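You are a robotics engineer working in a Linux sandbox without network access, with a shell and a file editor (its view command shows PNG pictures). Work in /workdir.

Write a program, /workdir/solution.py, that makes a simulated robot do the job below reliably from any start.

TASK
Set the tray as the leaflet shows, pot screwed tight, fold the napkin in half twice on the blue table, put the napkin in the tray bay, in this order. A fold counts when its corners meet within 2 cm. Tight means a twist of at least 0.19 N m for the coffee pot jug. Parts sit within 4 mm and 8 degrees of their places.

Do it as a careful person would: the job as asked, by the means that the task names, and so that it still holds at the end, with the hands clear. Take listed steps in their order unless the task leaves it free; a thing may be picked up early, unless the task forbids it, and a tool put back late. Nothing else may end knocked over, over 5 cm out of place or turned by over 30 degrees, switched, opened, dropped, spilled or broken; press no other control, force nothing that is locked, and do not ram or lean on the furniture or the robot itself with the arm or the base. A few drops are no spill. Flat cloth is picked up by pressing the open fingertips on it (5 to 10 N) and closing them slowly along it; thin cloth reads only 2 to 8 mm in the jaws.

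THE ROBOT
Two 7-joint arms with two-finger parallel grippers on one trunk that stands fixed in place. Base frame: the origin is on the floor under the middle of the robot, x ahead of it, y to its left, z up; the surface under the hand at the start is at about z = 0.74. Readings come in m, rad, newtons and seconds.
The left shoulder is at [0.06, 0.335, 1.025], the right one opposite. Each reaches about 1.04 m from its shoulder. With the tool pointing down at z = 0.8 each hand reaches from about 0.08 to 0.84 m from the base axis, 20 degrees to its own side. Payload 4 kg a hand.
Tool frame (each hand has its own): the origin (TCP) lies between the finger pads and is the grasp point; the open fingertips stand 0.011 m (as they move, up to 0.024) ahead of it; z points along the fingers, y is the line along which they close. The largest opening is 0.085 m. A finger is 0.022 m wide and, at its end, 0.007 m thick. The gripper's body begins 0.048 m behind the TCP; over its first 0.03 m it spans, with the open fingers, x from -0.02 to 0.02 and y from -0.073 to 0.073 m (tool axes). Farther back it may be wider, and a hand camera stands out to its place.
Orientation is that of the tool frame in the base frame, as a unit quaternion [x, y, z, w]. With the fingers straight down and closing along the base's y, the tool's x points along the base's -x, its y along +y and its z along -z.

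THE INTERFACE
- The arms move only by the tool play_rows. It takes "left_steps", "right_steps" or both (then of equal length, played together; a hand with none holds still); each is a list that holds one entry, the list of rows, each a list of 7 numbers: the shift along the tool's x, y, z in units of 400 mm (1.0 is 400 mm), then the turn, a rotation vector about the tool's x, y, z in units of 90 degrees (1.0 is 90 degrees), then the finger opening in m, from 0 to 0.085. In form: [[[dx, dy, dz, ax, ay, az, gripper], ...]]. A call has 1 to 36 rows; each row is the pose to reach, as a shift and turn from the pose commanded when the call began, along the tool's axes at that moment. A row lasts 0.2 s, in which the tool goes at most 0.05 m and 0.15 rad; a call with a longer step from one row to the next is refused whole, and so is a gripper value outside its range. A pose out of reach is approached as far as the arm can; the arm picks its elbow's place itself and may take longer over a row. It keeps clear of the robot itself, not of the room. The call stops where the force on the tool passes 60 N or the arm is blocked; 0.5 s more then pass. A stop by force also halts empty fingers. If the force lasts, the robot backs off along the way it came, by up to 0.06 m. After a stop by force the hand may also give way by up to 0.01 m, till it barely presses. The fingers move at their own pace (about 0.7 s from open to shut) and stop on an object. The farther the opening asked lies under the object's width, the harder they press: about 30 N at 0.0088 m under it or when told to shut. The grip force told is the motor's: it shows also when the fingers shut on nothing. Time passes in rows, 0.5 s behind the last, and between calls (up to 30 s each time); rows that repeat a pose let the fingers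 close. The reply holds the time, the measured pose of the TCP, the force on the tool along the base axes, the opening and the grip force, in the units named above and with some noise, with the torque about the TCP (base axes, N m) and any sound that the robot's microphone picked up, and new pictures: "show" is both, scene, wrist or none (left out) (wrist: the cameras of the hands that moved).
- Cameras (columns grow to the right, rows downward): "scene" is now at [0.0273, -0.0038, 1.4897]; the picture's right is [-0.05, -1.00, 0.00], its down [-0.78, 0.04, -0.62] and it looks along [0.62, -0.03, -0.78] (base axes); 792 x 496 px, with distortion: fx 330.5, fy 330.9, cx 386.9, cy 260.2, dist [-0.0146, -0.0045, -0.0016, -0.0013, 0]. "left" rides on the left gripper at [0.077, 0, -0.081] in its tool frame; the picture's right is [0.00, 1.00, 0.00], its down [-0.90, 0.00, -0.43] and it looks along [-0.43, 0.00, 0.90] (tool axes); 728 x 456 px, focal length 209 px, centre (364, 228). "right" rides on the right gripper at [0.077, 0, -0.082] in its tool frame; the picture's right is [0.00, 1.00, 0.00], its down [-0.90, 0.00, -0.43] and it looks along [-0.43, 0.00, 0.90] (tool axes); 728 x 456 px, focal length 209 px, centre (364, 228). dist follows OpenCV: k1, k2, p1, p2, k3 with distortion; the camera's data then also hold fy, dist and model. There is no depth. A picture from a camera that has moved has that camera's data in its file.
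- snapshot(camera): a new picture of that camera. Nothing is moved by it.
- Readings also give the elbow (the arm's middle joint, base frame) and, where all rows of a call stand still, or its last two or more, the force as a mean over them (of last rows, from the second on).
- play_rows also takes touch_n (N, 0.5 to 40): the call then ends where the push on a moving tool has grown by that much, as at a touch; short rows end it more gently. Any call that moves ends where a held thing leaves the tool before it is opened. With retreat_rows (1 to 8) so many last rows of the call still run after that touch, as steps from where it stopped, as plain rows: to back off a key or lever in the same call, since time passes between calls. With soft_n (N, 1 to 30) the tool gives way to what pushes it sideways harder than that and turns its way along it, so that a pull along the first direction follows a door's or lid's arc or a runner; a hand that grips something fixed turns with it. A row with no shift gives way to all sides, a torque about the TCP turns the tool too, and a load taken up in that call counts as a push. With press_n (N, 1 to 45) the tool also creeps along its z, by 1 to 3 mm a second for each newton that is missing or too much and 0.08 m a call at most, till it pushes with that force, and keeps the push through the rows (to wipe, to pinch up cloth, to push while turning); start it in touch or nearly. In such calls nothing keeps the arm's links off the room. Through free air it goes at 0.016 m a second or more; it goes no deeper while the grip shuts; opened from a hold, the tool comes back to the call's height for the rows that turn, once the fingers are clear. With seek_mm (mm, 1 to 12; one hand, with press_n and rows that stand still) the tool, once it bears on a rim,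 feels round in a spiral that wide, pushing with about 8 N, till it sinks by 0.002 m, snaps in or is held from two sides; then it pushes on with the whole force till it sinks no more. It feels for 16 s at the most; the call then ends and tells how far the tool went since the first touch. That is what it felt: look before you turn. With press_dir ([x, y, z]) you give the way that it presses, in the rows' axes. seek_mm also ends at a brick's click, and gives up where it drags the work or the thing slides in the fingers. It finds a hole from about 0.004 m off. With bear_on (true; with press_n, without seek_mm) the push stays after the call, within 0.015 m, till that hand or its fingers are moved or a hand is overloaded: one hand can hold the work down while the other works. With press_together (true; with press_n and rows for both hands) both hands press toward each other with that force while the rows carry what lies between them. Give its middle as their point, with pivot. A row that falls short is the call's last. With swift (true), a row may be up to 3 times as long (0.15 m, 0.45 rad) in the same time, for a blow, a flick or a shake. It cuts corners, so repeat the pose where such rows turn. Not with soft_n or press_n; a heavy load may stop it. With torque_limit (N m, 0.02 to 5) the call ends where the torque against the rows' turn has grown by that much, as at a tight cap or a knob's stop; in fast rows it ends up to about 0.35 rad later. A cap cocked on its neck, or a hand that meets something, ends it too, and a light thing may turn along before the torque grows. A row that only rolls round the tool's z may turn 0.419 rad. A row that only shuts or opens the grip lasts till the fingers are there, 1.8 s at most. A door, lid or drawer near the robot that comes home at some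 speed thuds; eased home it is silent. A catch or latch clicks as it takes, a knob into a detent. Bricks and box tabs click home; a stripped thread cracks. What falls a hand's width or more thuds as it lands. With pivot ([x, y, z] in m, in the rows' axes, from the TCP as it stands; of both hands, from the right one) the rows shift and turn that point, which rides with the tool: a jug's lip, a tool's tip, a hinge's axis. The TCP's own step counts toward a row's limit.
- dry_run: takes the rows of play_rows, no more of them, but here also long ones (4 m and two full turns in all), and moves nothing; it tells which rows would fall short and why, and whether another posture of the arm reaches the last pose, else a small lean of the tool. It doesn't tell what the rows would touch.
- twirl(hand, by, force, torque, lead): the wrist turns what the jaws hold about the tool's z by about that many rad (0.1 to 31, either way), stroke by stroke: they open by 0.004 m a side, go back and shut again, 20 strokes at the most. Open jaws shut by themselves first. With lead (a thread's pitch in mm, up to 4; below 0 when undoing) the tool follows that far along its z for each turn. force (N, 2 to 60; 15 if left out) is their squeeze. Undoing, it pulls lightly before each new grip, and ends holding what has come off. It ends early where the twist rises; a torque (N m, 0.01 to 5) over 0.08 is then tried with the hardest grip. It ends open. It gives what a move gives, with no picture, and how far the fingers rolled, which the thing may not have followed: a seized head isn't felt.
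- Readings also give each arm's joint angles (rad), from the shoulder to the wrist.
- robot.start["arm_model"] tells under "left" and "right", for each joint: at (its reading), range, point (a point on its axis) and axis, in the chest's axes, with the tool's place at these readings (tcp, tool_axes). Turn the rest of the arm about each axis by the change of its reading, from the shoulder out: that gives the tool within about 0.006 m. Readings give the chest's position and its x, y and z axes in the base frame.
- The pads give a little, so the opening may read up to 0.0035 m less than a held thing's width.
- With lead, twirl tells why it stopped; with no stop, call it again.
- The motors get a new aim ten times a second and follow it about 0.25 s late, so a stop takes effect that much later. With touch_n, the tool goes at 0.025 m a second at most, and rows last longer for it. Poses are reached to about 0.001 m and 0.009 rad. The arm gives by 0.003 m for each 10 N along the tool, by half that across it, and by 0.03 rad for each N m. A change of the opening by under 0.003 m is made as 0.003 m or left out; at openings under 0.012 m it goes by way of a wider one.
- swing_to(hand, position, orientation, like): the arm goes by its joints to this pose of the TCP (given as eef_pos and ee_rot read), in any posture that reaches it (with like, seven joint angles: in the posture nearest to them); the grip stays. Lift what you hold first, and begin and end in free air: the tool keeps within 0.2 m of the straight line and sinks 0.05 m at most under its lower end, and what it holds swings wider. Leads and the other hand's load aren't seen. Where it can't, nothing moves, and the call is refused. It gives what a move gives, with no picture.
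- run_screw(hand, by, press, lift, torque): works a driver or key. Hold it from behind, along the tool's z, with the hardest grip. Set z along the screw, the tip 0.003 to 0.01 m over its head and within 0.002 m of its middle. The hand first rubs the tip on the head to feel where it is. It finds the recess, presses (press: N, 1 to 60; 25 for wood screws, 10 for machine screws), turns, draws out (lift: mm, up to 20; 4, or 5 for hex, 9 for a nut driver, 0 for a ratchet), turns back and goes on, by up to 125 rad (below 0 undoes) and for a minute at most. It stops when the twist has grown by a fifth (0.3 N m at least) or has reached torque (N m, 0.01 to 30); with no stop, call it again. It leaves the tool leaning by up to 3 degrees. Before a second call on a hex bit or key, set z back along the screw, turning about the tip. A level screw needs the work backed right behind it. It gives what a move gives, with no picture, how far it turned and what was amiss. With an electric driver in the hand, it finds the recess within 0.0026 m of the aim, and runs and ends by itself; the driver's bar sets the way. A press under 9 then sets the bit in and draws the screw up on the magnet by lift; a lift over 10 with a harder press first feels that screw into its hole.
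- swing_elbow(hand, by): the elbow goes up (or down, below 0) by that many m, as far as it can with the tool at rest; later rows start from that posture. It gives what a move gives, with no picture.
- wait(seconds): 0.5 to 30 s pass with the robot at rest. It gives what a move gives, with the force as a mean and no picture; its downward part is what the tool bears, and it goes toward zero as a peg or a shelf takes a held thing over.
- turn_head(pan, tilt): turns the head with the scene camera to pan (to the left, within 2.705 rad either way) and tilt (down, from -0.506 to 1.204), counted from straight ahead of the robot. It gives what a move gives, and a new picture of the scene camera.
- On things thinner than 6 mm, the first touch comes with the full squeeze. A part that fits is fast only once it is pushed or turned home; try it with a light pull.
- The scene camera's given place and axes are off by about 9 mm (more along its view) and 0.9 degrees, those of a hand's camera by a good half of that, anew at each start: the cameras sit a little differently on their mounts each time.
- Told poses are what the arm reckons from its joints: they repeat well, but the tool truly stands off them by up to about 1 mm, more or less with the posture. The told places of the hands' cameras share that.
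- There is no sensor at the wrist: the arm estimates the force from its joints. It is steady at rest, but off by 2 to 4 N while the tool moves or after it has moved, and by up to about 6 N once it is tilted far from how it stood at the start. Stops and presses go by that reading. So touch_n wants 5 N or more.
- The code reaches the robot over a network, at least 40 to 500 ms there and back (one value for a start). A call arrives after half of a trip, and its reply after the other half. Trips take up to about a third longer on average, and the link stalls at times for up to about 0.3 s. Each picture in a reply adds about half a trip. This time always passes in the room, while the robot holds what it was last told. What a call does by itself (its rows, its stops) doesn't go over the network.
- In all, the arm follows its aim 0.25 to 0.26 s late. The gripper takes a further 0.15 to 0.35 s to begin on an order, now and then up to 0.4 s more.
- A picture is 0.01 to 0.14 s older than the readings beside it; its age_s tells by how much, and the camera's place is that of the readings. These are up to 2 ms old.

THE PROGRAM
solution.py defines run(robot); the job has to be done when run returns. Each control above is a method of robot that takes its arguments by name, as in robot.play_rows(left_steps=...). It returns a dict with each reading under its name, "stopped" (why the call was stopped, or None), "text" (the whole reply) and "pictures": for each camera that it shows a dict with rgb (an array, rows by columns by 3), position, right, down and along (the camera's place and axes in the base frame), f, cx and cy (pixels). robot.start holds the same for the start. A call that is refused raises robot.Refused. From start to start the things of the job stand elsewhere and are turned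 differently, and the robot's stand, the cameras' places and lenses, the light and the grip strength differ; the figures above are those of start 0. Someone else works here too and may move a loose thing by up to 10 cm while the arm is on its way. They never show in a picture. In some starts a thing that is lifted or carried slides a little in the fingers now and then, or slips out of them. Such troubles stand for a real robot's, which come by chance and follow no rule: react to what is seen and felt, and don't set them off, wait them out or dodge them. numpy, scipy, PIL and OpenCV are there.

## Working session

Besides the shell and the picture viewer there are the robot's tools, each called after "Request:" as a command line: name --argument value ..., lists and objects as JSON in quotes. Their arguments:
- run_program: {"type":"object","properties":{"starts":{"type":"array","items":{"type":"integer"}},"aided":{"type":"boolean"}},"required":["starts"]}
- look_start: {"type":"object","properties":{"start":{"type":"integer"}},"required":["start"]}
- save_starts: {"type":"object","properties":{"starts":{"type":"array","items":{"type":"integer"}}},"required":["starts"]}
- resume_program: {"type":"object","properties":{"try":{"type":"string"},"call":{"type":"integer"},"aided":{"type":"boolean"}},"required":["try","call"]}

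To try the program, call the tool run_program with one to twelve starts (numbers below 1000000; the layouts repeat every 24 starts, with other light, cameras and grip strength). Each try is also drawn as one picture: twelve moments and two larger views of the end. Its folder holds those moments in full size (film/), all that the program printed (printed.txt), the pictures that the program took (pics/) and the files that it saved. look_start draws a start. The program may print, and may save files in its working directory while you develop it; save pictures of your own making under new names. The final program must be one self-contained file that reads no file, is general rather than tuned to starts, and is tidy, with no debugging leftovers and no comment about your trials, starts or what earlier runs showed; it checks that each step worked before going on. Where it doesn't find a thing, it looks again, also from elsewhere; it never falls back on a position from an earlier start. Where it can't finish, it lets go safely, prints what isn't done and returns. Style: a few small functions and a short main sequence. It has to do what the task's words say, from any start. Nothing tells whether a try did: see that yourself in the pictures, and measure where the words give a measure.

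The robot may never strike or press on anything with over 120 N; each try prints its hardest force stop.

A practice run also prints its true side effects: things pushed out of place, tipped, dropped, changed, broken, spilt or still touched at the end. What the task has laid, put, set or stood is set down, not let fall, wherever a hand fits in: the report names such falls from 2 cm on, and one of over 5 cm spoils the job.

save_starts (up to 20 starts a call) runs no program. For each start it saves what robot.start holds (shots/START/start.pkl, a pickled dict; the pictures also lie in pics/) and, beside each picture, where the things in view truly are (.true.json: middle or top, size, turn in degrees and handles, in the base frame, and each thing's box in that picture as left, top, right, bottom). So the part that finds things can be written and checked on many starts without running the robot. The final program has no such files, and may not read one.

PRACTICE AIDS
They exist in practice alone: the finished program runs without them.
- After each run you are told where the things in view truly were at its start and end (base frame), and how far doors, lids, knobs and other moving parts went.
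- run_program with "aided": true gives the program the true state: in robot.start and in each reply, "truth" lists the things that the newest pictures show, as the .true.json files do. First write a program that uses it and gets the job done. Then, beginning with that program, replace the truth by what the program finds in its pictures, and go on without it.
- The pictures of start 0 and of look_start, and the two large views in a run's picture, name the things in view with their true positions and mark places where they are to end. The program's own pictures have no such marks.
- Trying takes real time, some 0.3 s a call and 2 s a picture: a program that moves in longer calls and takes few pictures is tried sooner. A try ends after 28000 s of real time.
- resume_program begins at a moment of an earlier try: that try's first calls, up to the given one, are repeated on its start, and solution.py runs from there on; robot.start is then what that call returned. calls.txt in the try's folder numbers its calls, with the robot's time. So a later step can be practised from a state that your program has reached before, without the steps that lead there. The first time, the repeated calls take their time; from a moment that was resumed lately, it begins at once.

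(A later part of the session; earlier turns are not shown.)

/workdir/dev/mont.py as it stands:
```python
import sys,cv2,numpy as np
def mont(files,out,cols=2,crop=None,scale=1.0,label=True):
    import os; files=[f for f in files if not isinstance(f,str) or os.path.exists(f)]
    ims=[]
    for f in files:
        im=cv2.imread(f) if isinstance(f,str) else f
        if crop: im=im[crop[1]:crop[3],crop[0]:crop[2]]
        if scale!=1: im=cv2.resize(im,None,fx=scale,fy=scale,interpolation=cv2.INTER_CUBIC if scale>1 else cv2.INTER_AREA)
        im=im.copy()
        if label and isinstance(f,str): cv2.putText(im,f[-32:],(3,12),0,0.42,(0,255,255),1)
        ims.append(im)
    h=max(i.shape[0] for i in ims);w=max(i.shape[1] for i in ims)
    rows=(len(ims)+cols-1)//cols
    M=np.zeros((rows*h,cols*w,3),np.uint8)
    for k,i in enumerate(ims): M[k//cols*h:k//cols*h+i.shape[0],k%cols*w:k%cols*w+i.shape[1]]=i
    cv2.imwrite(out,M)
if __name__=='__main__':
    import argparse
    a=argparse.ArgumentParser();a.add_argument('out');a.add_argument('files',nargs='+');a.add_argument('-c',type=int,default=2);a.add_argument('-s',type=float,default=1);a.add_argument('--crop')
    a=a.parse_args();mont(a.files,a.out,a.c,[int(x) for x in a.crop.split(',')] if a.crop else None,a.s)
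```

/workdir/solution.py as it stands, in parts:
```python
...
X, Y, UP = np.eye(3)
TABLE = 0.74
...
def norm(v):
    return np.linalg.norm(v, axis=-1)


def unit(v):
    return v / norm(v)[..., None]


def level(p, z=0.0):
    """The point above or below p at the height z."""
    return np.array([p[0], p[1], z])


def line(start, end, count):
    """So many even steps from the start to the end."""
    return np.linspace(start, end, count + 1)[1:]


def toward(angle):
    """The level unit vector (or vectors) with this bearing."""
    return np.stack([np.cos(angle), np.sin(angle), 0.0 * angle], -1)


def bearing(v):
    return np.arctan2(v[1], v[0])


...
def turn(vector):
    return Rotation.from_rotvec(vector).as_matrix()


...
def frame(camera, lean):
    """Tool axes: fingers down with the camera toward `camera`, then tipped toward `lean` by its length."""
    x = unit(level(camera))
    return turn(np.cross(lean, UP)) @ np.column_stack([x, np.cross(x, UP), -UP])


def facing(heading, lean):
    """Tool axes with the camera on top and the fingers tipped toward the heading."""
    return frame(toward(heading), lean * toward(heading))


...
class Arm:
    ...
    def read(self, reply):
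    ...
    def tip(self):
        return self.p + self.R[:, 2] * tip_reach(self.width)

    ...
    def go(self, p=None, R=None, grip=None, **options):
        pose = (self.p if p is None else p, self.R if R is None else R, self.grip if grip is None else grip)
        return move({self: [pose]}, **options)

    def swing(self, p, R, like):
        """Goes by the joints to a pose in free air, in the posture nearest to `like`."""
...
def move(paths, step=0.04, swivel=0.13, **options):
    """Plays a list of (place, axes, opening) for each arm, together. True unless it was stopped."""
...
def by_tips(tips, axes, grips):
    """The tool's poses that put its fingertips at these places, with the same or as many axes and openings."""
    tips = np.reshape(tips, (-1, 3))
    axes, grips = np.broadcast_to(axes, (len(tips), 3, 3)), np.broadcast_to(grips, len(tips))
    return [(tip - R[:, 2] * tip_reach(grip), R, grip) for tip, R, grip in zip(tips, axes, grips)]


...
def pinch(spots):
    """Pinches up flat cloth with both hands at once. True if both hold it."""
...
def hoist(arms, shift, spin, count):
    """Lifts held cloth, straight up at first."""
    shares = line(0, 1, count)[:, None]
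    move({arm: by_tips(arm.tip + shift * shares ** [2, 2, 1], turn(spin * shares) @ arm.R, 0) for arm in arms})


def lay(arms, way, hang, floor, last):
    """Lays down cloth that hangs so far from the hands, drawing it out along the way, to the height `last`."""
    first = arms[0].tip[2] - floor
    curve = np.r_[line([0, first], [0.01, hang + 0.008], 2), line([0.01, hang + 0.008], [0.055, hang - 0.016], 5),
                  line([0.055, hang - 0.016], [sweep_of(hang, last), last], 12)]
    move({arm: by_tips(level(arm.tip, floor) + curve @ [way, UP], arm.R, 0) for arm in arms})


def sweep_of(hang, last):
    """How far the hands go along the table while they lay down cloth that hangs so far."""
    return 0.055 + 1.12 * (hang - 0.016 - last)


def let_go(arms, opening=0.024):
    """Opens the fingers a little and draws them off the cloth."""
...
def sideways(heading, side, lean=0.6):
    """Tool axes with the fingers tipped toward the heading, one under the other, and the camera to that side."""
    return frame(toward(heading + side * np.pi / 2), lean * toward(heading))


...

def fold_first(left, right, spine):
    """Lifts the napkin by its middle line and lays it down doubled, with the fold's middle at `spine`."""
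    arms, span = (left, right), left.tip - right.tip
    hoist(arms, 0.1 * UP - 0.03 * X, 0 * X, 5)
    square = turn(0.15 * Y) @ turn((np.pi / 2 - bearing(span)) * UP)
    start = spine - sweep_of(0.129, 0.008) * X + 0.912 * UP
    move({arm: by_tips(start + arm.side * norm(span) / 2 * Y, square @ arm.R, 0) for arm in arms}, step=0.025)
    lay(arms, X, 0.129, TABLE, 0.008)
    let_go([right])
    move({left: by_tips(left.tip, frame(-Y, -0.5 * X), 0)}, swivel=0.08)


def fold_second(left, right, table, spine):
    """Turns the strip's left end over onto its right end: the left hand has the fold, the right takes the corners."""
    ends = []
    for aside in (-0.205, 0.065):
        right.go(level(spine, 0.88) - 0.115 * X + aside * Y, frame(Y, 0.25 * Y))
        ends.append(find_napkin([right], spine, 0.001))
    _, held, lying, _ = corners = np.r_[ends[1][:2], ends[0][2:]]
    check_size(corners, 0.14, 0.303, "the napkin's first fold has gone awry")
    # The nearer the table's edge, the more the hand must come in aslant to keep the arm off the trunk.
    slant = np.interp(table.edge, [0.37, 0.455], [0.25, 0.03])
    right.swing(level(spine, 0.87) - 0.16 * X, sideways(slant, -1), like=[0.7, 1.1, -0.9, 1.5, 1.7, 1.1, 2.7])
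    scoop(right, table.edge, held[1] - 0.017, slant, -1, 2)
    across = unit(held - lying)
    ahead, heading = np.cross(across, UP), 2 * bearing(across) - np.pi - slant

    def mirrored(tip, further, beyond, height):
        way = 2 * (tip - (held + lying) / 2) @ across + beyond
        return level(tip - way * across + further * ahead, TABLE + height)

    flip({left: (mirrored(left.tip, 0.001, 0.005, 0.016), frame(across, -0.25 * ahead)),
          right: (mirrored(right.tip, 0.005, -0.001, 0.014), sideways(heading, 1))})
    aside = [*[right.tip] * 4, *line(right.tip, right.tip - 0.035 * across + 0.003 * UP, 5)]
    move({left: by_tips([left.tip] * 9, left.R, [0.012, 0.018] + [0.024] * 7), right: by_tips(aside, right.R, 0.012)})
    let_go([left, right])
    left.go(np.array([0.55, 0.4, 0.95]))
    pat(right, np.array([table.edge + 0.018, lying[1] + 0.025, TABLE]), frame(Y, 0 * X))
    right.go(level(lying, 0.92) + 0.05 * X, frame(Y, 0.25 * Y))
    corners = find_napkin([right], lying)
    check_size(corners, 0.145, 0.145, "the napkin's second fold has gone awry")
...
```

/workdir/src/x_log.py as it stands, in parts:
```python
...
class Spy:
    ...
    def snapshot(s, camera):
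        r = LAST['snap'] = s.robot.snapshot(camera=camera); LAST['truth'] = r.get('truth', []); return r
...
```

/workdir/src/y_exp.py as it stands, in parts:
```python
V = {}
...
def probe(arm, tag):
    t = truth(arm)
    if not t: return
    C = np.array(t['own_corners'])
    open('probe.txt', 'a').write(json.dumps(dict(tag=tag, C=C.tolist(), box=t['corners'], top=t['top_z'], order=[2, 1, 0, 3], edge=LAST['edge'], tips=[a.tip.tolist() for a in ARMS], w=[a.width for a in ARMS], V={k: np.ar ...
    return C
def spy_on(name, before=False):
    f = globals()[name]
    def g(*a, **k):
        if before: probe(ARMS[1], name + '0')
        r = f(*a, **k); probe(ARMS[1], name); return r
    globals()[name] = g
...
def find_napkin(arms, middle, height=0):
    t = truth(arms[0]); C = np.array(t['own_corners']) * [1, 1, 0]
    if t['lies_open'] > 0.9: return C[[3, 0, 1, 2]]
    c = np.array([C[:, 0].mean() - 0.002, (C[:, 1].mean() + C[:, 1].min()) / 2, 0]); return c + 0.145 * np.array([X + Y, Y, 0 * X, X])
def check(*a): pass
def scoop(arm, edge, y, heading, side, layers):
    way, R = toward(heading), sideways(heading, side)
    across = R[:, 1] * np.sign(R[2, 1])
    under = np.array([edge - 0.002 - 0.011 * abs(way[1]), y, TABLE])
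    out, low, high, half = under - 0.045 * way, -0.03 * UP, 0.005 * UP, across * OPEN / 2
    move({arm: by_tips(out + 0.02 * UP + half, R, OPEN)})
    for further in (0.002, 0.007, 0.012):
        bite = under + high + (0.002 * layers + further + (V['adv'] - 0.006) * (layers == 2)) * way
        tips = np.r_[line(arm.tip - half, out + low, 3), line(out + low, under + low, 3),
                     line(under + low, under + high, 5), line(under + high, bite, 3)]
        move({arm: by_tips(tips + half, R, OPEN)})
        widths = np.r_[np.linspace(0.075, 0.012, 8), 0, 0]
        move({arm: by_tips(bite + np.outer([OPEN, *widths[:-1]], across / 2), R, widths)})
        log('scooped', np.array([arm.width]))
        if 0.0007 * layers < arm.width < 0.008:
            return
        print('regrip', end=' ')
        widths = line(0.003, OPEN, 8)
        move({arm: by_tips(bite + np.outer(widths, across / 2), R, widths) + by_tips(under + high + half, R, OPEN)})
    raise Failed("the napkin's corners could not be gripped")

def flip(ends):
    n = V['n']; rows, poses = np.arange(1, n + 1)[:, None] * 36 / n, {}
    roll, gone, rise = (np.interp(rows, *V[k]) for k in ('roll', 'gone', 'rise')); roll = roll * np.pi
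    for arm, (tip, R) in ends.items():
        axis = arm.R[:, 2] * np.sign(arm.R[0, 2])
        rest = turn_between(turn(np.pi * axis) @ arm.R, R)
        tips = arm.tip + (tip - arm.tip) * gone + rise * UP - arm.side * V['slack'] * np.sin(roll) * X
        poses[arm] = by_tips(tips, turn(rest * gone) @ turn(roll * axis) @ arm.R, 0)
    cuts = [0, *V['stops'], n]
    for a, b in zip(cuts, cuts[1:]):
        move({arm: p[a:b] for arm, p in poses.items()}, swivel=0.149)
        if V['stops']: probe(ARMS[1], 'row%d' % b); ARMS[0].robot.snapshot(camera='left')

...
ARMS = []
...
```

```bash
cd /workdir; cat src/a_base.py; cat src/x_log.py src/y_quick.py build.sh
```

```text
"""Sets the coffee tray, folds the napkin twice and lays it in the tray's bay.

The hands' cameras survey the table and calibrate themselves. The right hand then brings each part to its seat,
looking before the grip, in the grip and after letting go, and screws the jug tight. Both hands fold the napkin
so that its corners end just over the table's edge, where a finger can get under them.

Lengths are in metres and angles in radians, in the robot's base frame, unless millimetres are named.
"""
import copy
import functools
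import warnings
from collections import namedtuple

import cv2
import numpy as np
from scipy import ndimage, signal
from scipy.optimize import least_squares
from scipy.spatial import distance
from scipy.spatial.transform import Rotation

warnings.filterwarnings("ignore", "All-NaN")

X, Y, UP = np.eye(3)
TABLE = 0.74
OPEN = 0.085
POSTURE = [-0.3, 0.8, -1.0, 1.5, 0.8, 1.0, -0.7]  # joint angles with the elbow out and the camera on top


class Failed(Exception):
    """A step could not be done."""


# ---------------------------------------------------------------- geometry

def norm(v):
    return np.linalg.norm(v, axis=-1)


def unit(v):
    return v / norm(v)[..., None]


def level(p, z=0.0):
    """The point above or below p at the height z."""
    return np.array([p[0], p[1], z])


def line(start, end, count):
    """So many even steps from the start to the end."""
    return np.linspace(start, end, count + 1)[1:]


def toward(angle):
    """The level unit vector (or vectors) with this bearing."""
    return np.stack([np.cos(angle), np.sin(angle), 0.0 * angle], -1)


def bearing(v):
    return np.arctan2(v[1], v[0])


def wrap(angle, period=2 * np.pi):
    return (angle + period / 2) % period - period / 2


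def turn(vector):
    return Rotation.from_rotvec(vector).as_matrix()


def turn_between(a, b):
    return Rotation.from_matrix(b @ a.T).as_rotvec()


def tilt_of(axis):
    """The turn vector that takes the vertical to this axis."""
    return np.cross(UP, axis) / np.sinc(np.arccos(min(axis[2], 1)) / np.pi)


def frame(camera, lean):
    """Tool axes: fingers down with the camera toward `camera`, then tipped toward `lean` by its length."""
    x = unit(level(camera))
    return turn(np.cross(lean, UP)) @ np.column_stack([x, np.cross(x, UP), -UP])


def facing(heading, lean):
    """Tool axes with the camera on top and the fingers tipped toward the heading."""
    return frame(toward(heading), lean * toward(heading))


def tip_reach(opening):
    """How far the fingertips stand ahead of the TCP."""
    return np.sqrt(0.057 ** 2 - max(opening / 2 - 0.0063, 0) ** 2) - 0.033


# ---------------------------------------------------------------- arms

class Arm:
    """One arm with its latest readings.

    p and R are the tool's place and axes, grip is the opening last asked for, load is the part in the fingers,
    and shift and twist tell how its camera sits off its told place.
    """

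    def __init__(self, robot, name):
        self.robot, self.name = robot, name
        self.side = 1 if name == "left" else -1
        self.shoulder = np.array([0.06, 0.335 * self.side, 1.025])
        self.shift, self.twist = np.zeros((2, 3))
        self.grip, self.load = OPEN, None
        self.read(robot.start)

    def read(self, reply):
        p, R = np.array(reply[self.name + "_eef_pos"]), Rotation.from_quat(reply[self.name + "_ee_rot"]).as_matrix()
        if self.load:
            self.load.follow(self.p, p, R @ self.R.T)
        self.p, self.R, self.width = p, R, reply[self.name + "_gripper_width"]
        self.force, self.torque = np.array([reply[self.name + "_wrist_force"], reply[self.name + "_torque"]])
        self.holds = reply[self.name + "_grip_force"] > 2
        self.wrist_flipped = reply[self.name + "_joint angles"][5] < 0.1

    @property
    def tip(self):
        return self.p + self.R[:, 2] * tip_reach(self.width)

    def row(self, p, R, grip):
        shift, spin = self.R.T @ (p - self.p), self.R.T @ turn_between(self.R, R)
        return [*(shift / 0.4).tolist(), *(spin / (np.pi / 2)).tolist(), float(grip)]

    def reaches(self, p, R):
        """Whether the wrist is within the arm's reach, and clear of the trunk, with the tool at this pose."""
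        wrist = p - 0.31 * R[:, 2]
        return 0.29 < norm(wrist - self.shoulder) < 0.722 and wrist[0] > 0.27

    def go(self, p=None, R=None, grip=None, **options):
        pose = (self.p if p is None else p, self.R if R is None else R, self.grip if grip is None else grip)
        return move({self: [pose]}, **options)

    def swing(self, p, R, like):
        """Goes by the joints to a pose in free air, in the posture nearest to `like`."""
        for _ in range(4):
            try:
                return self.read(self.robot.swing_to(hand=self.name, position=p.tolist(), like=like,
                                                     orientation=Rotation.from_matrix(R).as_quat().tolist()))
            except self.robot.Refused:
                self.go(self.p + 0.02 * UP, turn(0.3 * self.side * UP) @ self.R)
        raise Failed(f"the {self.name} arm finds no way to its next pose")

    def unwind(self):
        """Rises and swings back to its usual posture, with the elbow out."""
        self.go(level(self.p, max(self.p[2], 1.0)))
        self.swing(np.array([0.5, 0.3 * self.side, 1.02]), facing(0, 0.2), POSTURE)


def move(paths, step=0.04, swivel=0.13, **options):
    """Plays a list of (place, axes, opening) for each arm, together. True unless it was stopped."""
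    arms, poses = list(paths), [[(arm.p, arm.R, arm.grip) for arm in paths]]
    for goals in zip(*paths.values()):
        legs = [(p, q - p, R, turn_between(R, S), grip) for (p, R, _), (q, S, grip) in zip(poses[-1], goals)]
        count = 1 + int(max(max(norm(shift) / step, norm(spin) / swivel) for _, shift, _, spin, _ in legs))
        for share in np.arange(1, count + 1) / count:
            poses.append([(p + shift * share, turn(spin * share) @ R, grip) for p, shift, R, spin, grip in legs])
    for first in range(1, len(poses), 36):
        batch = poses[first:first + 36]
        rows = {arm.name + "_steps": [[arm.row(*pose[i]) for pose in batch]] for i, arm in enumerate(arms)}
        reply = arms[0].robot.play_rows(**rows, **options)
        for arm, pose in zip(arms, batch[-1]):
            arm.read(reply)
            arm.grip = pose[2]
        short = max(norm(arm.p - pose[0]) for arm, pose in zip(arms, batch[-1])) > 0.008
        if reply["stopped"] or (short and "press_n" not in options):
            return False
    return True


import json
TRUE = dict(zip([k.name for k in KINDS], ['coffee pot boiler', 'coffee funnel', 'filter gasket', 'coffee pot jug', 'coffee pot lid', 'blue sugar bowl', 'sugar bowl lid', 'demitasse']))
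REC, LAST = [], {'truth': []}
def fmt(x):
    if isinstance(x, np.ndarray): return '[' + ' '.join(f'{v:.4g}' for v in (np.round(x * 1e3, 1) if abs(x).max() < 0.03 else np.round(x, 3)).ravel()) + ']'
    return f'{round(x, 4):.4g}' if isinstance(x, float) else str(x)
def log(*a): open('log.txt', 'a').write(f"{LAST['r']['time']:.0f} " + ' '.join(map(fmt, a)) + '\n')
_move, _read, _view = move, Arm.read, View.__init__
def move(paths, **kw):
    ok = _move(paths, **kw)
    if not ok and ('touch_n' not in kw or not LAST['r']['stopped']): log('NOT OK', *[x for a, p in paths.items() for x in (a.name, a.p - p[-1][0], np.round(LAST['r'][a.name + '_joint angles'], 2))], LAST['r']['stopped'])
    return ok
def read(s, r): LAST['r'] = r; return _read(s, r)
class Spy:
    def __init__(s, robot): s.robot = robot
    def __getattr__(s, n): return getattr(s.robot, n)
    def snapshot(s, camera):
        r = LAST['snap'] = s.robot.snapshot(camera=camera); LAST['truth'] = r.get('truth', []); return r
def view(s, arm):
    _view(s, arm); import sys
    REC.append(dict(tag=sys._getframe(1).f_code.co_name, t=LAST['r']['time'], cam=arm.name, position=list(map(float, s.told_eye)), p=arm.p.tolist(), R=arm.R.tolist(), w=arm.width, truth=LAST['truth'], cal=[arm.shift.tolist(), arm.twist.tolist()]))
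    json.dump(REC, open('rec.json', 'w'))
Arm.read, View.__init__ = read, view
def tfoot(t):
    p = level(t['centre'], t['centre'][2] - t['size'][2] / 2)
    return p - 0.010 * toward(np.radians(t['yaw'])) if 'jug' in t['name'] else p
def compare(name):
    f = getattr(Table, name)
    def g(s, arm, part, *a):
        r = f(s, arm, part, *a); c = [t for t in LAST['truth'] if t['name'] == TRUE[part.kind.name]]
        if c:
            t = min(c, key=lambda t: norm(tfoot(t) - part.foot)); h = part.kind.height / 2 * UP
            tr = [u for u in LAST['truth'] if u['name'] == 'coffee tray']
            log('    ERR', name, part.kind.name, part.foot + turn(part.tilt) @ h - h - tfoot(t), 'tilt', round(np.degrees(norm(part.tilt))), t['tilt'], 'true-tray', np.round((tfoot(t) - level(tr[0]['centre'], TRAY_FLOOR)) * 1e3, 1) if tr else '', 'tray', s.tray - level(tr[0]['centre'], TRAY_FLOOR) if tr else '',
                *(['handle', round(np.degrees(wrap(part.handle))), t['yaw']] if part.handle is not None else []))
        return r
    setattr(Table, name, g)
for _n in ('find', 'find_held', 'search'): compare(_n)
def mm(x): return '[' + ' '.join(str(int(round(v * 1e3))) for v in np.ravel(x)) + ']'
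def check(tag, K, ref=None):
    t = [t for t in LAST['truth'] if t['name'] == 'napkin']
    sides = mm(norm(K - np.roll(K, -1, 0)))
    if not t: return log(tag, 'sides', sides)
    C = np.array(t[0]['own_corners']); S = int(1e3 * max(norm(a - b) for a in C for b in C)); xe = LAST['edge']
    if tag in ('flat', 'hover'): log(tag, 'c', mm(K.mean(0)[:2]), 'sides', sides, 'err', mm([(k - C[norm(C - k).argmin()])[:2] for k in K]), 'top', t[0]['top_z'])
    if tag == 'strip':
        C = C[np.argsort(C[:, 1])]; a, b = C[:2][np.argsort(C[:2, 2])], C[2:][np.argsort(C[2:, 2])]
        s = f"strip top-low R{mm(a[1] - a[0])} L{mm(b[1] - b[0])} over{mm(xe - C[:, 0])} z{mm(C[:, 2] - TABLE)} seen-mean R{mm((K[2] - a.mean(0))[:2])} L{mm((K[1] - b.mean(0))[:2])} sides{sides}"; log(s); LAST['g'] = f"g{mm(a[1] - a[0])}{mm(b[1] - b[0])}"; LAST['C'] = C
        LAST['order'] = [int(norm(np.array(t[0]['own_corners']) - c).argmin()) for c in (*a, *b[::-1])]
    if tag in ('square', 'bay', 'pushed'):
        C = C[LAST['order']]; D = C - C.mean(0)
        log(f"{tag} S={S} x{mm(D[:, 0])} y{mm(D[:, 1])} z{mm(C[:, 2] - TABLE)} over{mm(xe - C[:, 0].mean())} seen-mean{mm((K[2] - C.mean(0))[:2])} sides{sides} top {t[0]['top_z']}", mm((K - ref)[:, :2]) if ref is not None else '')
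        print(tag, S, LAST['g'] if tag == 'square' else '', end=' | ')
def dice(robot): return np.random.default_rng(int(robot.start['pictures']['scene']['f'] * 1000))
V = {}
def probe(arm, tag):
    t = []
    for cam in (arm.name, 'scene'):
        arm.robot.snapshot(camera=cam); t = [t for t in LAST['truth'] if t['name'] == 'napkin']
        if t: break
    if not t: return
    C = np.array(t[0]['own_corners'])
    open('probe.txt', 'a').write(json.dumps(dict(tag=tag, C=C.tolist(), box=t[0]['corners'], top=t[0]['top_z'], order=LAST.get('order'), edge=LAST['edge'], tips=[a.tip.tolist() for a in ARMS], w=[a.width for a in ARMS], V={k: np.array(v).tolist() for k, v in V.items()})) + '\n')
def spy_on(name, before=False):
    f = globals()[name]
    def g(*a, **k):
        if before: probe(ARMS[1], name + '0')
        r = f(*a, **k); probe(ARMS[1], name); return r
    globals()[name] = g
for _n in ('pinch', 'lay', 'let_go', 'flip', 'pat'): spy_on(_n)
spy_on('scoop', True)
ARMS = []
def run(robot):
    d = dice(robot)
    robot = Spy(robot); left, right = Arm(robot, 'left'), Arm(robot, 'right'); log(V); ARMS.extend([left, right])
    try:
        table = Table(left, right); LAST['edge'] = table.edge
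        fold_napkin(left, right, table)
        put_in_bay(right, table)
    except Failed as e: print('FAILED', e)
#!/bin/bash
cd /workdir; cat src/{a_base,b_kinds,c_plan,d_view,e_table,f_tray,g_napkin,h_main,x_log,$1}.py > solution.py; python -c "import solution"
```

```bash
cd /workdir; python - <<'E'
s=open('src/y_exp.py').read()
head=s[:s.index('def flip(ends):')]
head=head.replace("c = np.array([C[:, 0].mean() - 0.002, (C[:, 1].mean() + C[:, 1].min()) / 2, 0])","c = np.array([C[:, 0].mean() - 0.002, (C[:, 1].mean() + C[:, 1].min()) / 2, 0])")
new=head+'''
def fold_first(left, right, spine):
    arms, span = (left, right), left.tip - right.tip
    hoist(arms, 0.1 * UP - 0.03 * X, 0 * X, 5)
    square = turn(0.15 * Y) @ turn((np.pi / 2 - bearing(span)) * UP)
    start = spine + V['x1'] * X - sweep_of(0.129, 0.008) * X + 0.912 * UP
    move({arm: by_tips(start + arm.side * norm(span) / 2 * Y, square @ arm.R, 0) for arm in arms}, step=0.025)
    lay(arms, X, 0.129, TABLE, 0.008)
    let_go([left, right])

def shot(*cams):
    if V['pics']:
        for c in cams: ARMS[0].robot.snapshot(camera=c)

def fold_second(left, right, table, spine):
    C = probe(right, 'scoop0'); a, b = level(C[[0, 3]].mean(0)), level(C[1:3].mean(0))
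    mid, across = (a + b) / 2, unit(a - b); ahead = np.cross(across, UP)
    spot, R = mid + V['depth'] * ahead + V['py'] * across, frame(ahead, -V['llean'] * ahead)
    right.go(level(spine, 0.92) - 0.115 * X - 0.15 * Y, frame(Y, 0.25 * Y))
    right.swing(level(spine, 0.87) - 0.17 * X - 0.05 * Y, sideways(V['head'], -1, V['lean']), like=[0.4, 1.1, -0.9, 1.7, 1.7, 1.1, 2.7])
    move({left: by_tips([left.tip + 0.03 * UP], R, 0.042) + by_tips(spot + 0.86 * UP, R, 0.042)})
    shot('left')
    if V['first'] == 'pinch': ok = pinch({left: (spot, R)}); probe(right, 'pinched')
    scoop(right, table.edge, mid[1] + V['dy'], V['head'], -1, 2)
    shot('left')
    if V['first'] != 'pinch': ok = pinch({left: (spot, R)}); probe(right, 'pinched')
    shot('right', 'scene')
    arms = [left, right]; span = level(left.tip - right.tip)
    log('span', span, left.width, right.width)
    hang = V['hang']
    hoist(arms, 0.1 * UP - 0.02 * Y, 0 * X, 5)
    start = np.array([table.edge + V['x2'], V['y2'], TABLE + hang + 0.04])
    move({right: by_tips(start + V['dz'] * UP, right.R, 0), left: by_tips(start + span * [1, V['keep'], 0] + V['taut'] * X + V['ly'] * Y, left.R, 0)}, step=0.025)
    probe(right, 'hung'); shot('scene')
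    last = V['last']; first = left.tip[2] - TABLE
    curve = np.r_[line([0, first], [0.01, hang + 0.008], 2), line([0.01, hang + 0.008], [0.055, hang - 0.016], 5),
                  line([0.055, hang - 0.016], [sweep_of(hang, last) + V['more'], last], 12)]
    share = np.clip((np.arange(1, 20) - 2) / 17, 0, 1)[:, None]
    move({left: by_tips(level(left.tip, TABLE) + curve @ [Y, UP], turn(-V['lroll'] * share * X) @ left.R, 0),
          right: by_tips(level(right.tip, TABLE) + curve @ [Y, UP] + (V['dz'] * (1 - share) + V['rz'] * share) * UP + V['ry'] * share * Y, turn(-V['roll'] * share * right.R[:, 2]) @ right.R, 0)})
    probe(right, 'laid'); shot('scene', 'left'); log('laid', left.width, right.width)
    if V['exit']:
        move({right: by_tips([*[right.tip] * 3, *line(right.tip, right.tip - 0.035 * X + V['exit'] * UP, 5)], right.R, 0.012)}); probe(right, 'exit')
    let_go(arms, V['w'])
    left.go(np.array([0.55, 0.4, 0.95]), facing(0, 0.1))
    right.go(np.array([table.edge + 0.05, V['y2'], 0.92]), frame(Y, 0.25 * Y)); probe(right, 'pat')
    return find_napkin([right], spine)

V.update(adv=0.006, lean=0.6, head=0.1, w=0.024, bay=0, pics=0, x1=0, depth=0.122, py=0, llean=0.1, first='scoop', dy=0, hang=0.129, x2=0.008, y2=0.03, dz=0, keep=0, taut=0, ly=0,
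         last=0.008, more=0, lroll=0, roll=1.57, rz=0.006, ry=0, exit=0)
for _n in ('let_go', 'scoop'): spy_on(_n)
'''+s[s.index('ARMS = []'):]
new=new.replace("way, R = toward(heading), sideways(heading, side)","way, R = toward(heading), sideways(heading, side, V['lean'] if layers == 2 else 0.6)")
open('src/y_mid.py','w').write(new)
E
cat > dev/mid.sh <<'E'
#!/bin/bash
cd /workdir; ./build.sh y_mid; echo "PLAN = '''$1'''" >> solution.py; python -c "import solution"
E
chmod +x dev/mid.sh; dev/mid.sh "V.update(pics=1, roll=pick(0,1.57), first=pick('scoop','pinch'))"
cat > dev/t2.py <<'E'
import sys, json, glob, numpy as np, itertools
tags=[a for a in sys.argv[1:] if not a[0].isdigit()]
rows=[]
for r in sys.argv[1:]:
  if not r[0].isdigit(): continue
  for d in sorted(glob.glob(f'runs/{r}_*')):
    try: P=[json.loads(l) for l in open(d+'/probe.txt')]
    except Exception: continue
    rows.append((d,P))
keys=[k for k in rows[0][1][0]['V'] if len({str(P[0]['V'].get(k)) for d,P in rows})>1]
f=lambda v:'['+' '.join('%4d'%round(x) for x in v)+']'
for d,P in sorted(rows,key=lambda r:[str(r[1][0]['V'].get(k)) for k in keys]):
    print(d[5:], 'e%.3f'%P[0]['edge'], *[f"{k}={P[0]['V'].get(k)}" for k in keys])
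    seen={}
    for p in P:
        seen[p['tag']]=seen.get(p['tag'],0)+1; t=p['tag']+str(seen[p['tag']])
        if tags and t not in tags: continue
        C=np.array(p['C'])*1000; S=max(np.linalg.norm(a-b) for a,b in itertools.combinations(C,2))
        print(f'   {t:9s} S{S:4.0f} c0-c3',f(C[0]-C[3]),'c1-c2',f(C[1]-C[2]),'L-R',f(C[[0,3]].mean(0)-C[1:3].mean(0)),'mean',f(C.mean(0)-[p['edge']*1000,0,740]),'w',np.round(np.array(p['w'])*1000,1), 'top', round(p['top']*1000-740))
E
```

```text
(no output)
```

Request:
run_program --starts '[1203,1218,1210,1219,1205,1229]' --aided true

```text
start 1203: the program ran to its end; ended at 105 s after 48 calls; force stops 0; side effects: none; picture: runs/071_start1203/film.png
truly, at the start (base frame, m): coffee pot boiler middle [0.829, -0.126, 0.772], turned -115.0 degrees; coffee funnel middle [0.52, -0.388, 0.779], turned -96.0 degrees; filter gasket middle [0.512, -0.458, 0.762], turned -96.0 degrees; coffee pot lid middle [0.722, -0.093, 0.757], turned -93.0 degrees; demitasse middle [0.642, -0.683, 0.762], turned 11.0 degrees; demitasse middle [0.537, -0.553, 0.762], turned 161.0 degrees; blue sugar bowl middle [0.548, -0.074, 0.758], turned -85.0 degrees; sugar bowl lid middle [0.624, -0.128, 0.755], turned -107.0 degrees; coffee pot jug middle [0.529, -0.2, 0.775], turned 96.0 degrees; napkin middle [0.678, 0.186, 0.74], its own corners [[0.57, 0.38, 0.741], [0.487, 0.089, 0.741], [0.778, 0.0, 0.741], [0.86, 0.291, 0.742]], 100% lying open; blue table top [0.815, -0.15, 0.74], turned -90.0 degrees; tray bay top [0.72, -0.482, 0.745], turned -90.0 degrees; funnel rest middle [0.516, -0.423, 0.759], turned -96.0 degrees; coffee tray middle [0.72, -0.4, 0.75], turned -90.0 degrees
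truly, at the end (base frame, m): coffee pot boiler middle [0.829, -0.126, 0.772], turned -115.0 degrees; coffee funnel middle [0.52, -0.388, 0.779], turned -96.0 degrees; filter gasket middle [0.512, -0.458, 0.762], turned -96.0 degrees; coffee pot lid middle [0.722, -0.093, 0.757], turned -93.0 degrees; demitasse middle [0.642, -0.683, 0.762], turned 11.0 degrees; blue sugar bowl middle [0.548, -0.074, 0.758], turned -85.0 degrees; sugar bowl lid middle [0.624, -0.128, 0.755], turned -107.0 degrees; coffee pot jug middle [0.529, -0.2, 0.775], turned 96.0 degrees; napkin middle [0.519, 0.09, 0.753], its own corners [[0.432, 0.096, 0.718], [0.444, 0.047, 0.741], [0.447, 0.07, 0.741], [0.444, 0.068, 0.74]], 20% lying open

start 1218: the program ran to its end; ended at 123 s after 55 calls; force stops 0; side effects: none; picture: runs/071_start1218/film.png
truly, at the start (base frame, m): coffee pot boiler middle [0.805, -0.078, 0.772], turned -114.0 degrees; coffee funnel middle [0.531, -0.25, 0.779], turned -102.0 degrees; filter gasket middle [0.516, -0.319, 0.762], turned -102.0 degrees; coffee pot lid middle [0.7, -0.08, 0.757], turned -90.0 degrees; demitasse middle [0.554, -0.439, 0.762], turned 45.0 degrees; demitasse middle [0.651, -0.594, 0.762], turned 28.0 degrees; blue sugar bowl middle [0.525, -0.021, 0.758], turned -159.0 degrees; sugar bowl lid middle [0.624, -0.097, 0.755], turned -89.0 degrees; coffee pot jug middle [0.518, -0.13, 0.775], turned -11.0 degrees; napkin middle [0.686, 0.198, 0.74], its own corners [[0.523, 0.349, 0.741], [0.535, 0.047, 0.741], [0.839, 0.053, 0.741], [0.827, 0.355, 0.742]], 100% lying open; blue table top [0.815, -0.1, 0.74], turned -90.0 degrees; tray bay top [0.72, -0.432, 0.745], turned -90.0 degrees; funnel rest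 middle [0.524, -0.284, 0.759], turned -102.0 degrees; coffee tray middle [0.72, -0.35, 0.75], turned -90.0 degrees
truly, at the end (base frame, m): coffee funnel middle [0.531, -0.25, 0.779], turned -102.0 degrees; filter gasket middle [0.516, -0.319, 0.762], turned -102.0 degrees; demitasse middle [0.651, -0.594, 0.762], turned 28.0 degrees; blue sugar bowl middle [0.525, -0.021, 0.758], turned -159.0 degrees; sugar bowl lid middle [0.624, -0.097, 0.755], turned -89.0 degrees; coffee pot jug middle [0.518, -0.13, 0.775], turned -11.0 degrees; napkin middle [0.521, 0.165, 0.744], its own corners [[0.442, 0.125, 0.74], [0.458, 0.06, 0.742], [0.463, 0.062, 0.741], [0.468, 0.109, 0.74]], 31% lying open

start 1210: the program ran to its end; ended at 115 s after 48 calls; force stops 0; side effects: none; picture: runs/071_start1210/film.png
truly, at the start (base frame, m): coffee pot boiler middle [0.891, -0.11, 0.772], turned -92.0 degrees; coffee funnel middle [0.482, -0.268, 0.779], turned -85.0 degrees; filter gasket middle [0.488, -0.338, 0.762], turned -85.0 degrees; coffee pot lid middle [0.698, -0.054, 0.757], turned -78.0 degrees; demitasse middle [0.488, -0.432, 0.762], turned -109.0 degrees; demitasse middle [0.472, -0.583, 0.762], turned 137.0 degrees; blue sugar bowl middle [0.481, -0.033, 0.758], turned -105.0 degrees; sugar bowl lid middle [0.615, -0.082, 0.755], turned -90.0 degrees; coffee pot jug middle [0.473, -0.139, 0.775], turned -22.0 degrees; napkin middle [0.696, 0.169, 0.74], its own corners [[0.542, 0.329, 0.741], [0.537, 0.027, 0.741], [0.84, 0.015, 0.741], [0.846, 0.317, 0.742]], 100% lying open; blue table top [0.765, -0.1, 0.74], turned -90.0 degrees; tray bay top [0.67, -0.432, 0.745], turned -90.0 degrees; funnel rest middle [0.485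, -0.303, 0.759], turned -85.0 degrees; coffee tray middle [0.67, -0.35, 0.75], turned -90.0 degrees
truly, at the end (base frame, m): coffee pot boiler middle [0.891, -0.11, 0.772], turned -92.0 degrees; coffee funnel middle [0.482, -0.268, 0.779], turned -85.0 degrees; filter gasket middle [0.488, -0.338, 0.762], turned -85.0 degrees; coffee pot lid middle [0.698, -0.054, 0.757], turned -78.0 degrees; demitasse middle [0.488, -0.432, 0.762], turned -109.0 degrees; blue sugar bowl middle [0.481, -0.033, 0.758], turned -105.0 degrees; sugar bowl lid middle [0.615, -0.082, 0.755], turned -90.0 degrees; coffee pot jug middle [0.473, -0.139, 0.775], turned -22.0 degrees; napkin middle [0.452, 0.104, 0.75], its own corners [[0.375, 0.083, 0.708], [0.377, 0.032, 0.731], [0.379, 0.026, 0.729], [0.389, 0.075, 0.723]], 29% lying open; funnel rest middle [0.485, -0.303, 0.759], turned -85.0 degrees

start 1219: the program ran to its end; ended at 107 s after 48 calls; force stops 0; side effects: none; picture: runs/071_start1219/film.png
truly, at the start (base frame, m): coffee pot boiler middle [0.836, -0.073, 0.772], turned -102.0 degrees; coffee funnel middle [0.496, -0.315, 0.779], turned -97.0 degrees; filter gasket middle [0.487, -0.384, 0.762], turned -97.0 degrees; coffee pot lid middle [0.714, -0.078, 0.757], turned -68.0 degrees; demitasse middle [0.477, -0.476, 0.762], turned 150.0 degrees; demitasse middle [0.616, -0.626, 0.762], turned 51.0 degrees; blue sugar bowl middle [0.471, -0.034, 0.758], turned -80.0 degrees; sugar bowl lid middle [0.579, -0.07, 0.755], turned -172.0 degrees; coffee pot jug middle [0.487, -0.141, 0.775], turned 89.0 degrees; napkin middle [0.606, 0.219, 0.74], its own corners [[0.447, 0.374, 0.741], [0.452, 0.071, 0.741], [0.755, 0.07,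 0.741], [0.751, 0.372, 0.742]], 100% lying open; blue table top [0.765, -0.1, 0.74], turned -90.0 degrees; tray bay top [0.67, -0.432, 0.745], turned -90.0 degrees; funnel rest middle [0.491, -0.35, 0.759], turned -97.0 degrees; coffee tray middle [0.67, -0.35, 0.75], turned -90.0 degrees
truly, at the end (base frame, m): coffee pot boiler middle [0.836, -0.073, 0.772], turned -102.0 degrees; coffee funnel middle [0.496, -0.315, 0.779], turned -97.0 degrees; filter gasket middle [0.487, -0.384, 0.762], turned -97.0 degrees; coffee pot lid middle [0.714, -0.078, 0.757], turned -68.0 degrees; demitasse middle [0.616, -0.626, 0.762], turned 51.0 degrees; blue sugar bowl middle [0.471, -0.034, 0.758], turned -80.0 degrees; sugar bowl lid middle [0.579, -0.07, 0.755], turned -172.0 degrees; coffee pot jug middle [0.487, -0.141, 0.775], turned 89.0 degrees; napkin middle [0.462, 0.096, 0.753], its own corners [[0.37, 0.102, 0.731], [0.382, 0.061, 0.74], [0.381, 0.056, 0.739], [0.386, 0.081, 0.741]], 24% lying open

start 1205: the program ran to its end; ended at 106 s after 48 calls; force stops 0; side effects: none; picture: runs/071_start1205/film.png
truly, at the start (base frame, m): coffee pot boiler middle [0.7, -0.075, 0.772], turned -90.0 degrees; coffee funnel middle [0.425, -0.244, 0.779], turned -86.0 degrees; filter gasket middle [0.43, -0.314, 0.762], turned -86.0 degrees; coffee pot lid middle [0.603, -0.097, 0.757], turned -91.0 degrees; demitasse middle [0.455, -0.478, 0.762], turned -108.0 degrees; demitasse middle [0.472, -0.63, 0.762], turned 56.0 degrees; blue sugar bowl middle [0.847, -0.047, 0.758], turned 162.0 degrees; sugar bowl lid middle [0.548, -0.012, 0.755], turned -84.0 degrees; coffee pot jug middle [0.41, -0.106, 0.775], turned 100.0 degrees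; napkin middle [0.571, 0.205, 0.74], its own corners [[0.374, 0.306, 0.741], [0.467, 0.019, 0.741], [0.758, 0.107, 0.741], [0.664, 0.394, 0.742]], 100% lying open; blue table top [0.715, -0.1, 0.74], turned -90.0 degrees; tray bay top [0.62, -0.432, 0.745], turned -90.0 degrees; coffee tray middle [0.62, -0.35, 0.75], turned -90.0 degrees; funnel rest middle [0.427, -0.279, 0.759], turned -86.0 degrees; coffee tray leaflet middle [0.889, -0.34, 0.873], turned -96.0 degrees
truly, at the end (base frame, m): coffee pot boiler middle [0.7, -0.075, 0.772], turned -90.0 degrees; coffee funnel middle [0.425, -0.244, 0.779], turned -86.0 degrees; filter gasket middle [0.43, -0.314, 0.762], turned -86.0 degrees; blue sugar bowl middle [0.847, -0.047, 0.758], turned 162.0 degrees; coffee pot jug middle [0.41, -0.106, 0.775], turned 100.0 degrees; napkin middle [0.414, 0.163, 0.743], its own corners [[0.326, 0.145, 0.73], [0.355, 0.056, 0.742], [0.351, 0.057, 0.741], [0.335, 0.135, 0.739]], 33% lying open

start 1229: the program ran to its end; ended at 111 s after 48 calls; force stops 0; side effects: none; picture: runs/071_start1229/film.png
truly, at the start (base frame, m): coffee pot boiler middle [0.7, -0.075, 0.772], turned -90.0 degrees; coffee funnel middle [0.425, -0.244, 0.779], turned -86.0 degrees; filter gasket middle [0.43, -0.314, 0.762], turned -86.0 degrees; coffee pot lid middle [0.603, -0.097, 0.757], turned -91.0 degrees; demitasse middle [0.455, -0.478, 0.762], turned -108.0 degrees; demitasse middle [0.472, -0.629, 0.762], turned 56.0 degrees; blue sugar bowl middle [0.847, -0.047, 0.758], turned 162.0 degrees; sugar bowl lid middle [0.548, -0.012, 0.755], turned -84.0 degrees; coffee pot jug middle [0.41, -0.106, 0.775], turned 100.0 degrees; napkin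 middle [0.571, 0.205, 0.74], its own corners [[0.374, 0.306, 0.741], [0.467, 0.019, 0.741], [0.758, 0.108, 0.741], [0.664, 0.395, 0.742]], 100% lying open; blue table top [0.715, -0.1, 0.74], turned -90.0 degrees; tray bay top [0.62, -0.432, 0.745], turned -90.0 degrees; coffee tray middle [0.62, -0.35, 0.75], turned -90.0 degrees; funnel rest middle [0.427, -0.279, 0.759], turned -86.0 degrees; coffee tray leaflet middle [0.889, -0.34, 0.873], turned -96.0 degrees
truly, at the end (base frame, m): coffee pot boiler middle [0.7, -0.075, 0.772], turned -90.0 degrees; coffee funnel middle [0.425, -0.244, 0.779], turned -86.0 degrees; filter gasket middle [0.43, -0.314, 0.762], turned -86.0 degrees; blue sugar bowl middle [0.847, -0.047, 0.758], turned 162.0 degrees; coffee pot jug middle [0.41, -0.106, 0.775], turned 100.0 degrees; napkin middle [0.414, 0.156, 0.744], its own corners [[0.324, 0.129, 0.72], [0.355, 0.056, 0.741], [0.362, 0.049, 0.741], [0.335, 0.123, 0.741]], 32% lying open
```

```bash
cd /workdir; python dev/t2.py 071; ls runs/071_start1219/pics runs/071_start1218/pics; cat runs/071_start1218/log.txt | cut -c1-200
```

```text
071_start1229 e0.354 first=pinch roll=0
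   let_go1   S 307 c0-c3 [  -6    5    1] c1-c2 [  -4    4    5] L-R [   1  302    1] mean [ -19  158   -6] w [24.4 24. ] top 14
   scoop01   S 307 c0-c3 [  -6    5    1] c1-c2 [  -4    4    5] L-R [   1  302    1] mean [ -19  158   -6] w [24.4 24. ] top 14
   pinched1  S 304 c0-c3 [  -4    8    1] c1-c2 [  -2    2    0] L-R [   0  299    0] mean [   2  156    1] w [ 4.8 24. ] top 19
   scoop1    S 302 c0-c3 [  -6    8    1] c1-c2 [  -2    3    0] L-R [  -4  296    0] mean [   2  155    1] w [4.8 2. ] top 19
   hung1     S  85 c0-c3 [ -16   23    1] c1-c2 [  -8   -2   13] L-R [ -13   70    6] mean [ -21   16   56] w [1.5 2. ] top 184
   laid1     S  93 c0-c3 [ -15    6  -17] c1-c2 [  -6    8    0] L-R [ -32   74   -8] mean [ -11   90   -3] w [1.5 2. ] top 25
   let_go2   S  91 c0-c3 [ -11    6  -21] c1-c2 [  -7    7    0] L-R [ -29   74  -10] mean [ -10   89   -4] w [23.5 24. ] top 24
   pat1      S  91 c0-c3 [ -11    6  -21] c1-c2 [  -7    7    0] L-R [ -29   74  -10] mean [ -10   89   -4] w [23.5 24. ] top 24
071_start1210 e0.405 first=pinch roll=1.57
   let_go1   S 310 c0-c3 [  -4    8    1] c1-c2 [  -4    8    5] L-R [  17  302    8] mean [ -13  168   -2] w [24.  24.5] top 18
   scoop01   S 310 c0-c3 [  -4    8    1] c1-c2 [  -4    8    5] L-R [  17  302    8] mean [ -13  168   -2] w [24.  24.5] top 18
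   pinched1  S 309 c0-c3 [  -1   10    1] c1-c2 [  -4    7    0] L-R [  12  300    0] mean [   6  166    1] w [ 2.7 24.5] top 19
   scoop1    S 309 c0-c3 [  -2   11    1] c1-c2 [  -4    8    1] L-R [  12  300    0] mean [   6  165    2] w [2.7 2. ] top 18
   hung1     S  92 c0-c3 [  -8    5   -3] c1-c2 [  -3   -2   10] L-R [ -14   86    4] mean [ -22   29   56] w [2. 2.] top 184
   laid1     S  67 c0-c3 [ -13    1   -5] c1-c2 [   0    6   12] L-R [  -8   62  -12] mean [ -21   67    1] w [2. 2.] top 125
   let_go2   S  61 c0-c3 [ -14    8  -15] c1-c2 [  -2    6    2] L-R [   4   50  -14] mean [ -24   54  -17] w [24. 24.] top 44
   pat1      S  61 c0-c3 [ -14    8  -15] c1-c2 [  -2    6    2] L-R [   4   50  -14] mean [ -24   54  -17] w [24. 24.] top 44
071_start1219 e0.405 first=pinch roll=1.57
   let_go1   S 306 c0-c3 [  -7    6    1] c1-c2 [  -5    4    2] L-R [   4  301    6] mean [ -19  164   -9] w [24.2 24.2] top 13
   scoop01   S 306 c0-c3 [  -7    6    1] c1-c2 [  -5    4    2] L-R [   4  301    6] mean [ -19  164   -9] w [24.2 24.2] top 13
   pinched1  S 307 c0-c3 [  -3    9    1] c1-c2 [  -3    5    0] L-R [   5  300    0] mean [   0  162    1] w [ 2.7 24.2] top 29
   scoop1    S 307 c0-c3 [  -4   10    0] c1-c2 [  -4    7    2] L-R [   2  298   -1] mean [   0  161    2] w [2.7 2.3] top 29
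   hung1     S  79 c0-c3 [ -20   24    7] c1-c2 [  -6    2   14] L-R [ -11   61    4] mean [ -32   30   62] w [2. 2.] top 185
   laid1     S  56 c0-c3 [ -15   23   -5] c1-c2 [   3    9   16] L-R [  -7   38  -14] mean [ -30   72    3] w [2. 2.] top 131
   let_go2   S  48 c0-c3 [ -16   21  -10] c1-c2 [   1    5    1] L-R [  -4   33   -4] mean [ -25   75   -2] w [24.2 24.2] top 55
   pat1      S  48 c0-c3 [ -16   21  -10] c1-c2 [   1    5    1] L-R [  -4   33   -4] mean [ -25   75   -2] w [24.2 24.2] top 55
071_start1205 e0.354 first=scoop roll=0
   let_go1   S 308 c0-c3 [  -5    6    3] c1-c2 [  -3    5    5] L-R [   4  302    4] mean [ -18  162   -6] w [24.4 24.4] top 14
   scoop01   S 308 c0-c3 [  -5    6    3] c1-c2 [  -3    5    5] L-R [   4  302    4] mean [ -18  162   -6] w [24.4 24.4] top 14
   scoop1    S 300 c0-c3 [  -5    6    4] c1-c2 [  -2    6    3] L-R [   4  294    2] mean [ -20  163   -2] w [42.4  2. ] top 24
   pinched1  S 302 c0-c3 [   1    5    1] c1-c2 [   0    4    1] L-R [  -4  298    0] mean [  -2  162    2] w [2. 2.] top 34
   hung1     S  71 c0-c3 [ -17   30    2] c1-c2 [   2    0    5] L-R [  -8   54   -4] mean [ -20   24   57] w [2. 2.] top 188
   laid1     S  94 c0-c3 [ -10   10   -8] c1-c2 [   4   -1    1] L-R [ -24   82   -8] mean [ -12   99   -2] w [2. 2.] top 31
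   let_go2   S  94 c0-c3 [  -9   10   -9] c1-c2 [   4   -1    1] L-R [ -22   84   -7] mean [ -13   98   -2] w [24.4 24. ] top 19
   pat1      S  94 c0-c3 [  -9   10   -9] c1-c2 [   4   -1    1] L-R [ -22   84   -7] mean [ -13   98   -2] w [24.4 24.4] top 19
071_start1218 e0.454 first=scoop roll=0
   let_go1   S 310 c0-c3 [  -6    8    3] c1-c2 [  -7    8    1] L-R [   0  302    1] mean [ -17  159   -5] w [24.4 23.9] top 14
   scoop01   S 310 c0-c3 [  -6    8    3] c1-c2 [  -7    8    1] L-R [   0  302    1] mean [ -17  159   -5] w [24.4 23.9] top 14
   scoop1    S 305 c0-c3 [  -7   10    4] c1-c2 [  -7    8    2] L-R [   0  296   -1] mean [ -21  160    0] w [42.4  2.1] top 24
   pinched1  S 304 c0-c3 [  -5    8    1] c1-c2 [  -5    6    1] L-R [  -4  297    0] mean [  -4  160    2] w [2.1 2.1] top 24
   hung1     S  52 c0-c3 [ -16   25    1] c1-c2 [  -9    0    9] L-R [   0   38   -7] mean [ -15   17   57] w [1.7 2.1] top 185
   laid1     S  65 c0-c3 [ -26   17   -4] c1-c2 [  -4   -1    1] L-R [  -7   53   -2] mean [  -1   85    0] w [1.7 2.1] top 30
   let_go2   S  67 c0-c3 [ -26   16    0] c1-c2 [  -5   -2    1] L-R [  -6   56   -2] mean [   3   89    1] w [23.9 24.4] top 22
   pat1      S  67 c0-c3 [ -26   16    0] c1-c2 [  -5   -2    1] L-R [  -6   56   -2] mean [   3   89    1] w [23.9 24.4] top 22
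071_start1203 e0.454 first=scoop roll=1.57
   let_go1   S 308 c0-c3 [  -8    5    3] c1-c2 [  -5    6    3] L-R [   0  302    1] mean [ -18  159   -5] w [24.5 24.1] top 13
   scoop01   S 308 c0-c3 [  -8    5    3] c1-c2 [  -5    6    3] L-R [   0  302    1] mean [ -18  159   -5] w [24.5 24.1] top 13
   scoop1    S 302 c0-c3 [  -9    7    4] c1-c2 [  -5    5    3] L-R [   0  296   -2] mean [ -22  160    0] w [42.5  2.4] top 24
   pinched1  S 305 c0-c3 [  -6    7    1] c1-c2 [  -5    4    2] L-R [   4  300    0] mean [  -5  160    2] w [6.5 2.4] top 24
   hung1     S  68 c0-c3 [ -27   50    4] c1-c2 [  -6    0    8] L-R [  -8   39   -5] mean [ -18   26   58] w [2. 2.] top 187
   laid1     S  53 c0-c3 [ -22   36   -1] c1-c2 [  -2    1   13] L-R [ -12   26  -14] mean [ -20   72    8] w [2. 2.] top 138
   let_go2   S  55 c0-c3 [ -12   28  -22] c1-c2 [  -3  -23    0] L-R [  -8   24  -12] mean [ -13   70   -5] w [24.1 24.1] top 46
   pat1      S  55 c0-c3 [ -12   28  -22] c1-c2 [  -3  -23    0] L-R [  -8   24  -12] mean [ -13   70   -5] w [24.1 24.1] top 46
runs/071_start1218/pics:
000_left.json
000_left.png
000_right.json
000_right.png
000_scene.json
000_scene.png
010_left.json
010_left.png
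019_left.json
019_left.png
024_left.json
024_left.png
034_right.json
034_right.png
035_right.json
035_right.png
041_left.json
041_left.png
047_right.json
047_right.png
048_left.json
048_left.png
053_right.json
053_right.png
054_right.json
054_right.png
055_scene.json
055_scene.png
058_right.json
058_right.png
059_scene.json
059_scene.png
061_right.json
061_right.png
062_scene.json
062_scene.png
063_left.json
063_left.png
065_right.json
065_right.png
069_right.json
069_right.png
070_right.json
070_right.png

runs/071_start1219/pics:
000_left.json
000_left.png
000_right.json
000_right.png
000_scene.json
000_scene.png
010_left.json
010_left.png
014_left.json
014_left.png
025_right.json
025_right.png
026_right.json
026_right.png
032_left.json
032_left.png
038_right.json
038_right.png
043_right.json
043_right.png
044_left.json
044_left.png
045_right.json
045_right.png
046_scene.json
046_scene.png
049_right.json
049_right.png
050_scene.json
050_scene.png
052_right.json
052_right.png
053_scene.json
053_scene.png
054_left.json
054_left.png
056_right.json
056_right.png
060_right.json
060_right.png
061_right.json
061_right.png
0 {'adv': 0.006, 'lean': 0.6, 'head': 0.1, 'w': 0.024, 'bay': 0, 'pics': 1, 'x1': 0, 'depth': 0.122, 'py': 0, 'llean': 0.1, 'first': 'scoop', 'dy': 0, 'hang': 0.129, 'x2': 0.008, 'y2': 0.03, 'dz': 0, 
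68 pinch [2.3 2.1]
100 scooped [2.1]
108 pinch [2.1]
108 span [0.102 -0.003 0] 0.0021 0.0021
116 laid 0.0017 0.0021
123 NOT OK right [-0.088 0.141 -0.049] [0.63 0.91 -0.93 1.7 1.59 1.09 3.06] None
```

```bash
cd /workdir; rm -f v/m.png; d=runs/071_start1218/pics; python dev/mont.py v/m.png $d/041_left.png $d/048_left.png $d/054_right.png $d/058_right.png $d/061_right.png $d/063_left.png -c 2 -s 0.9; rm -f v/m2.png;  python dev/mont.py v/m2.png $d/055_scene.png $d/059_scene.png $d/062_scene.png runs/071_start1219/pics/046_scene.png runs/071_start1219/pics/050_scene.png runs/071_start1219/pics/053_scene.png -c 3 -s 1.6 --crop 180,140,460,360
```

```text
(no output)
```

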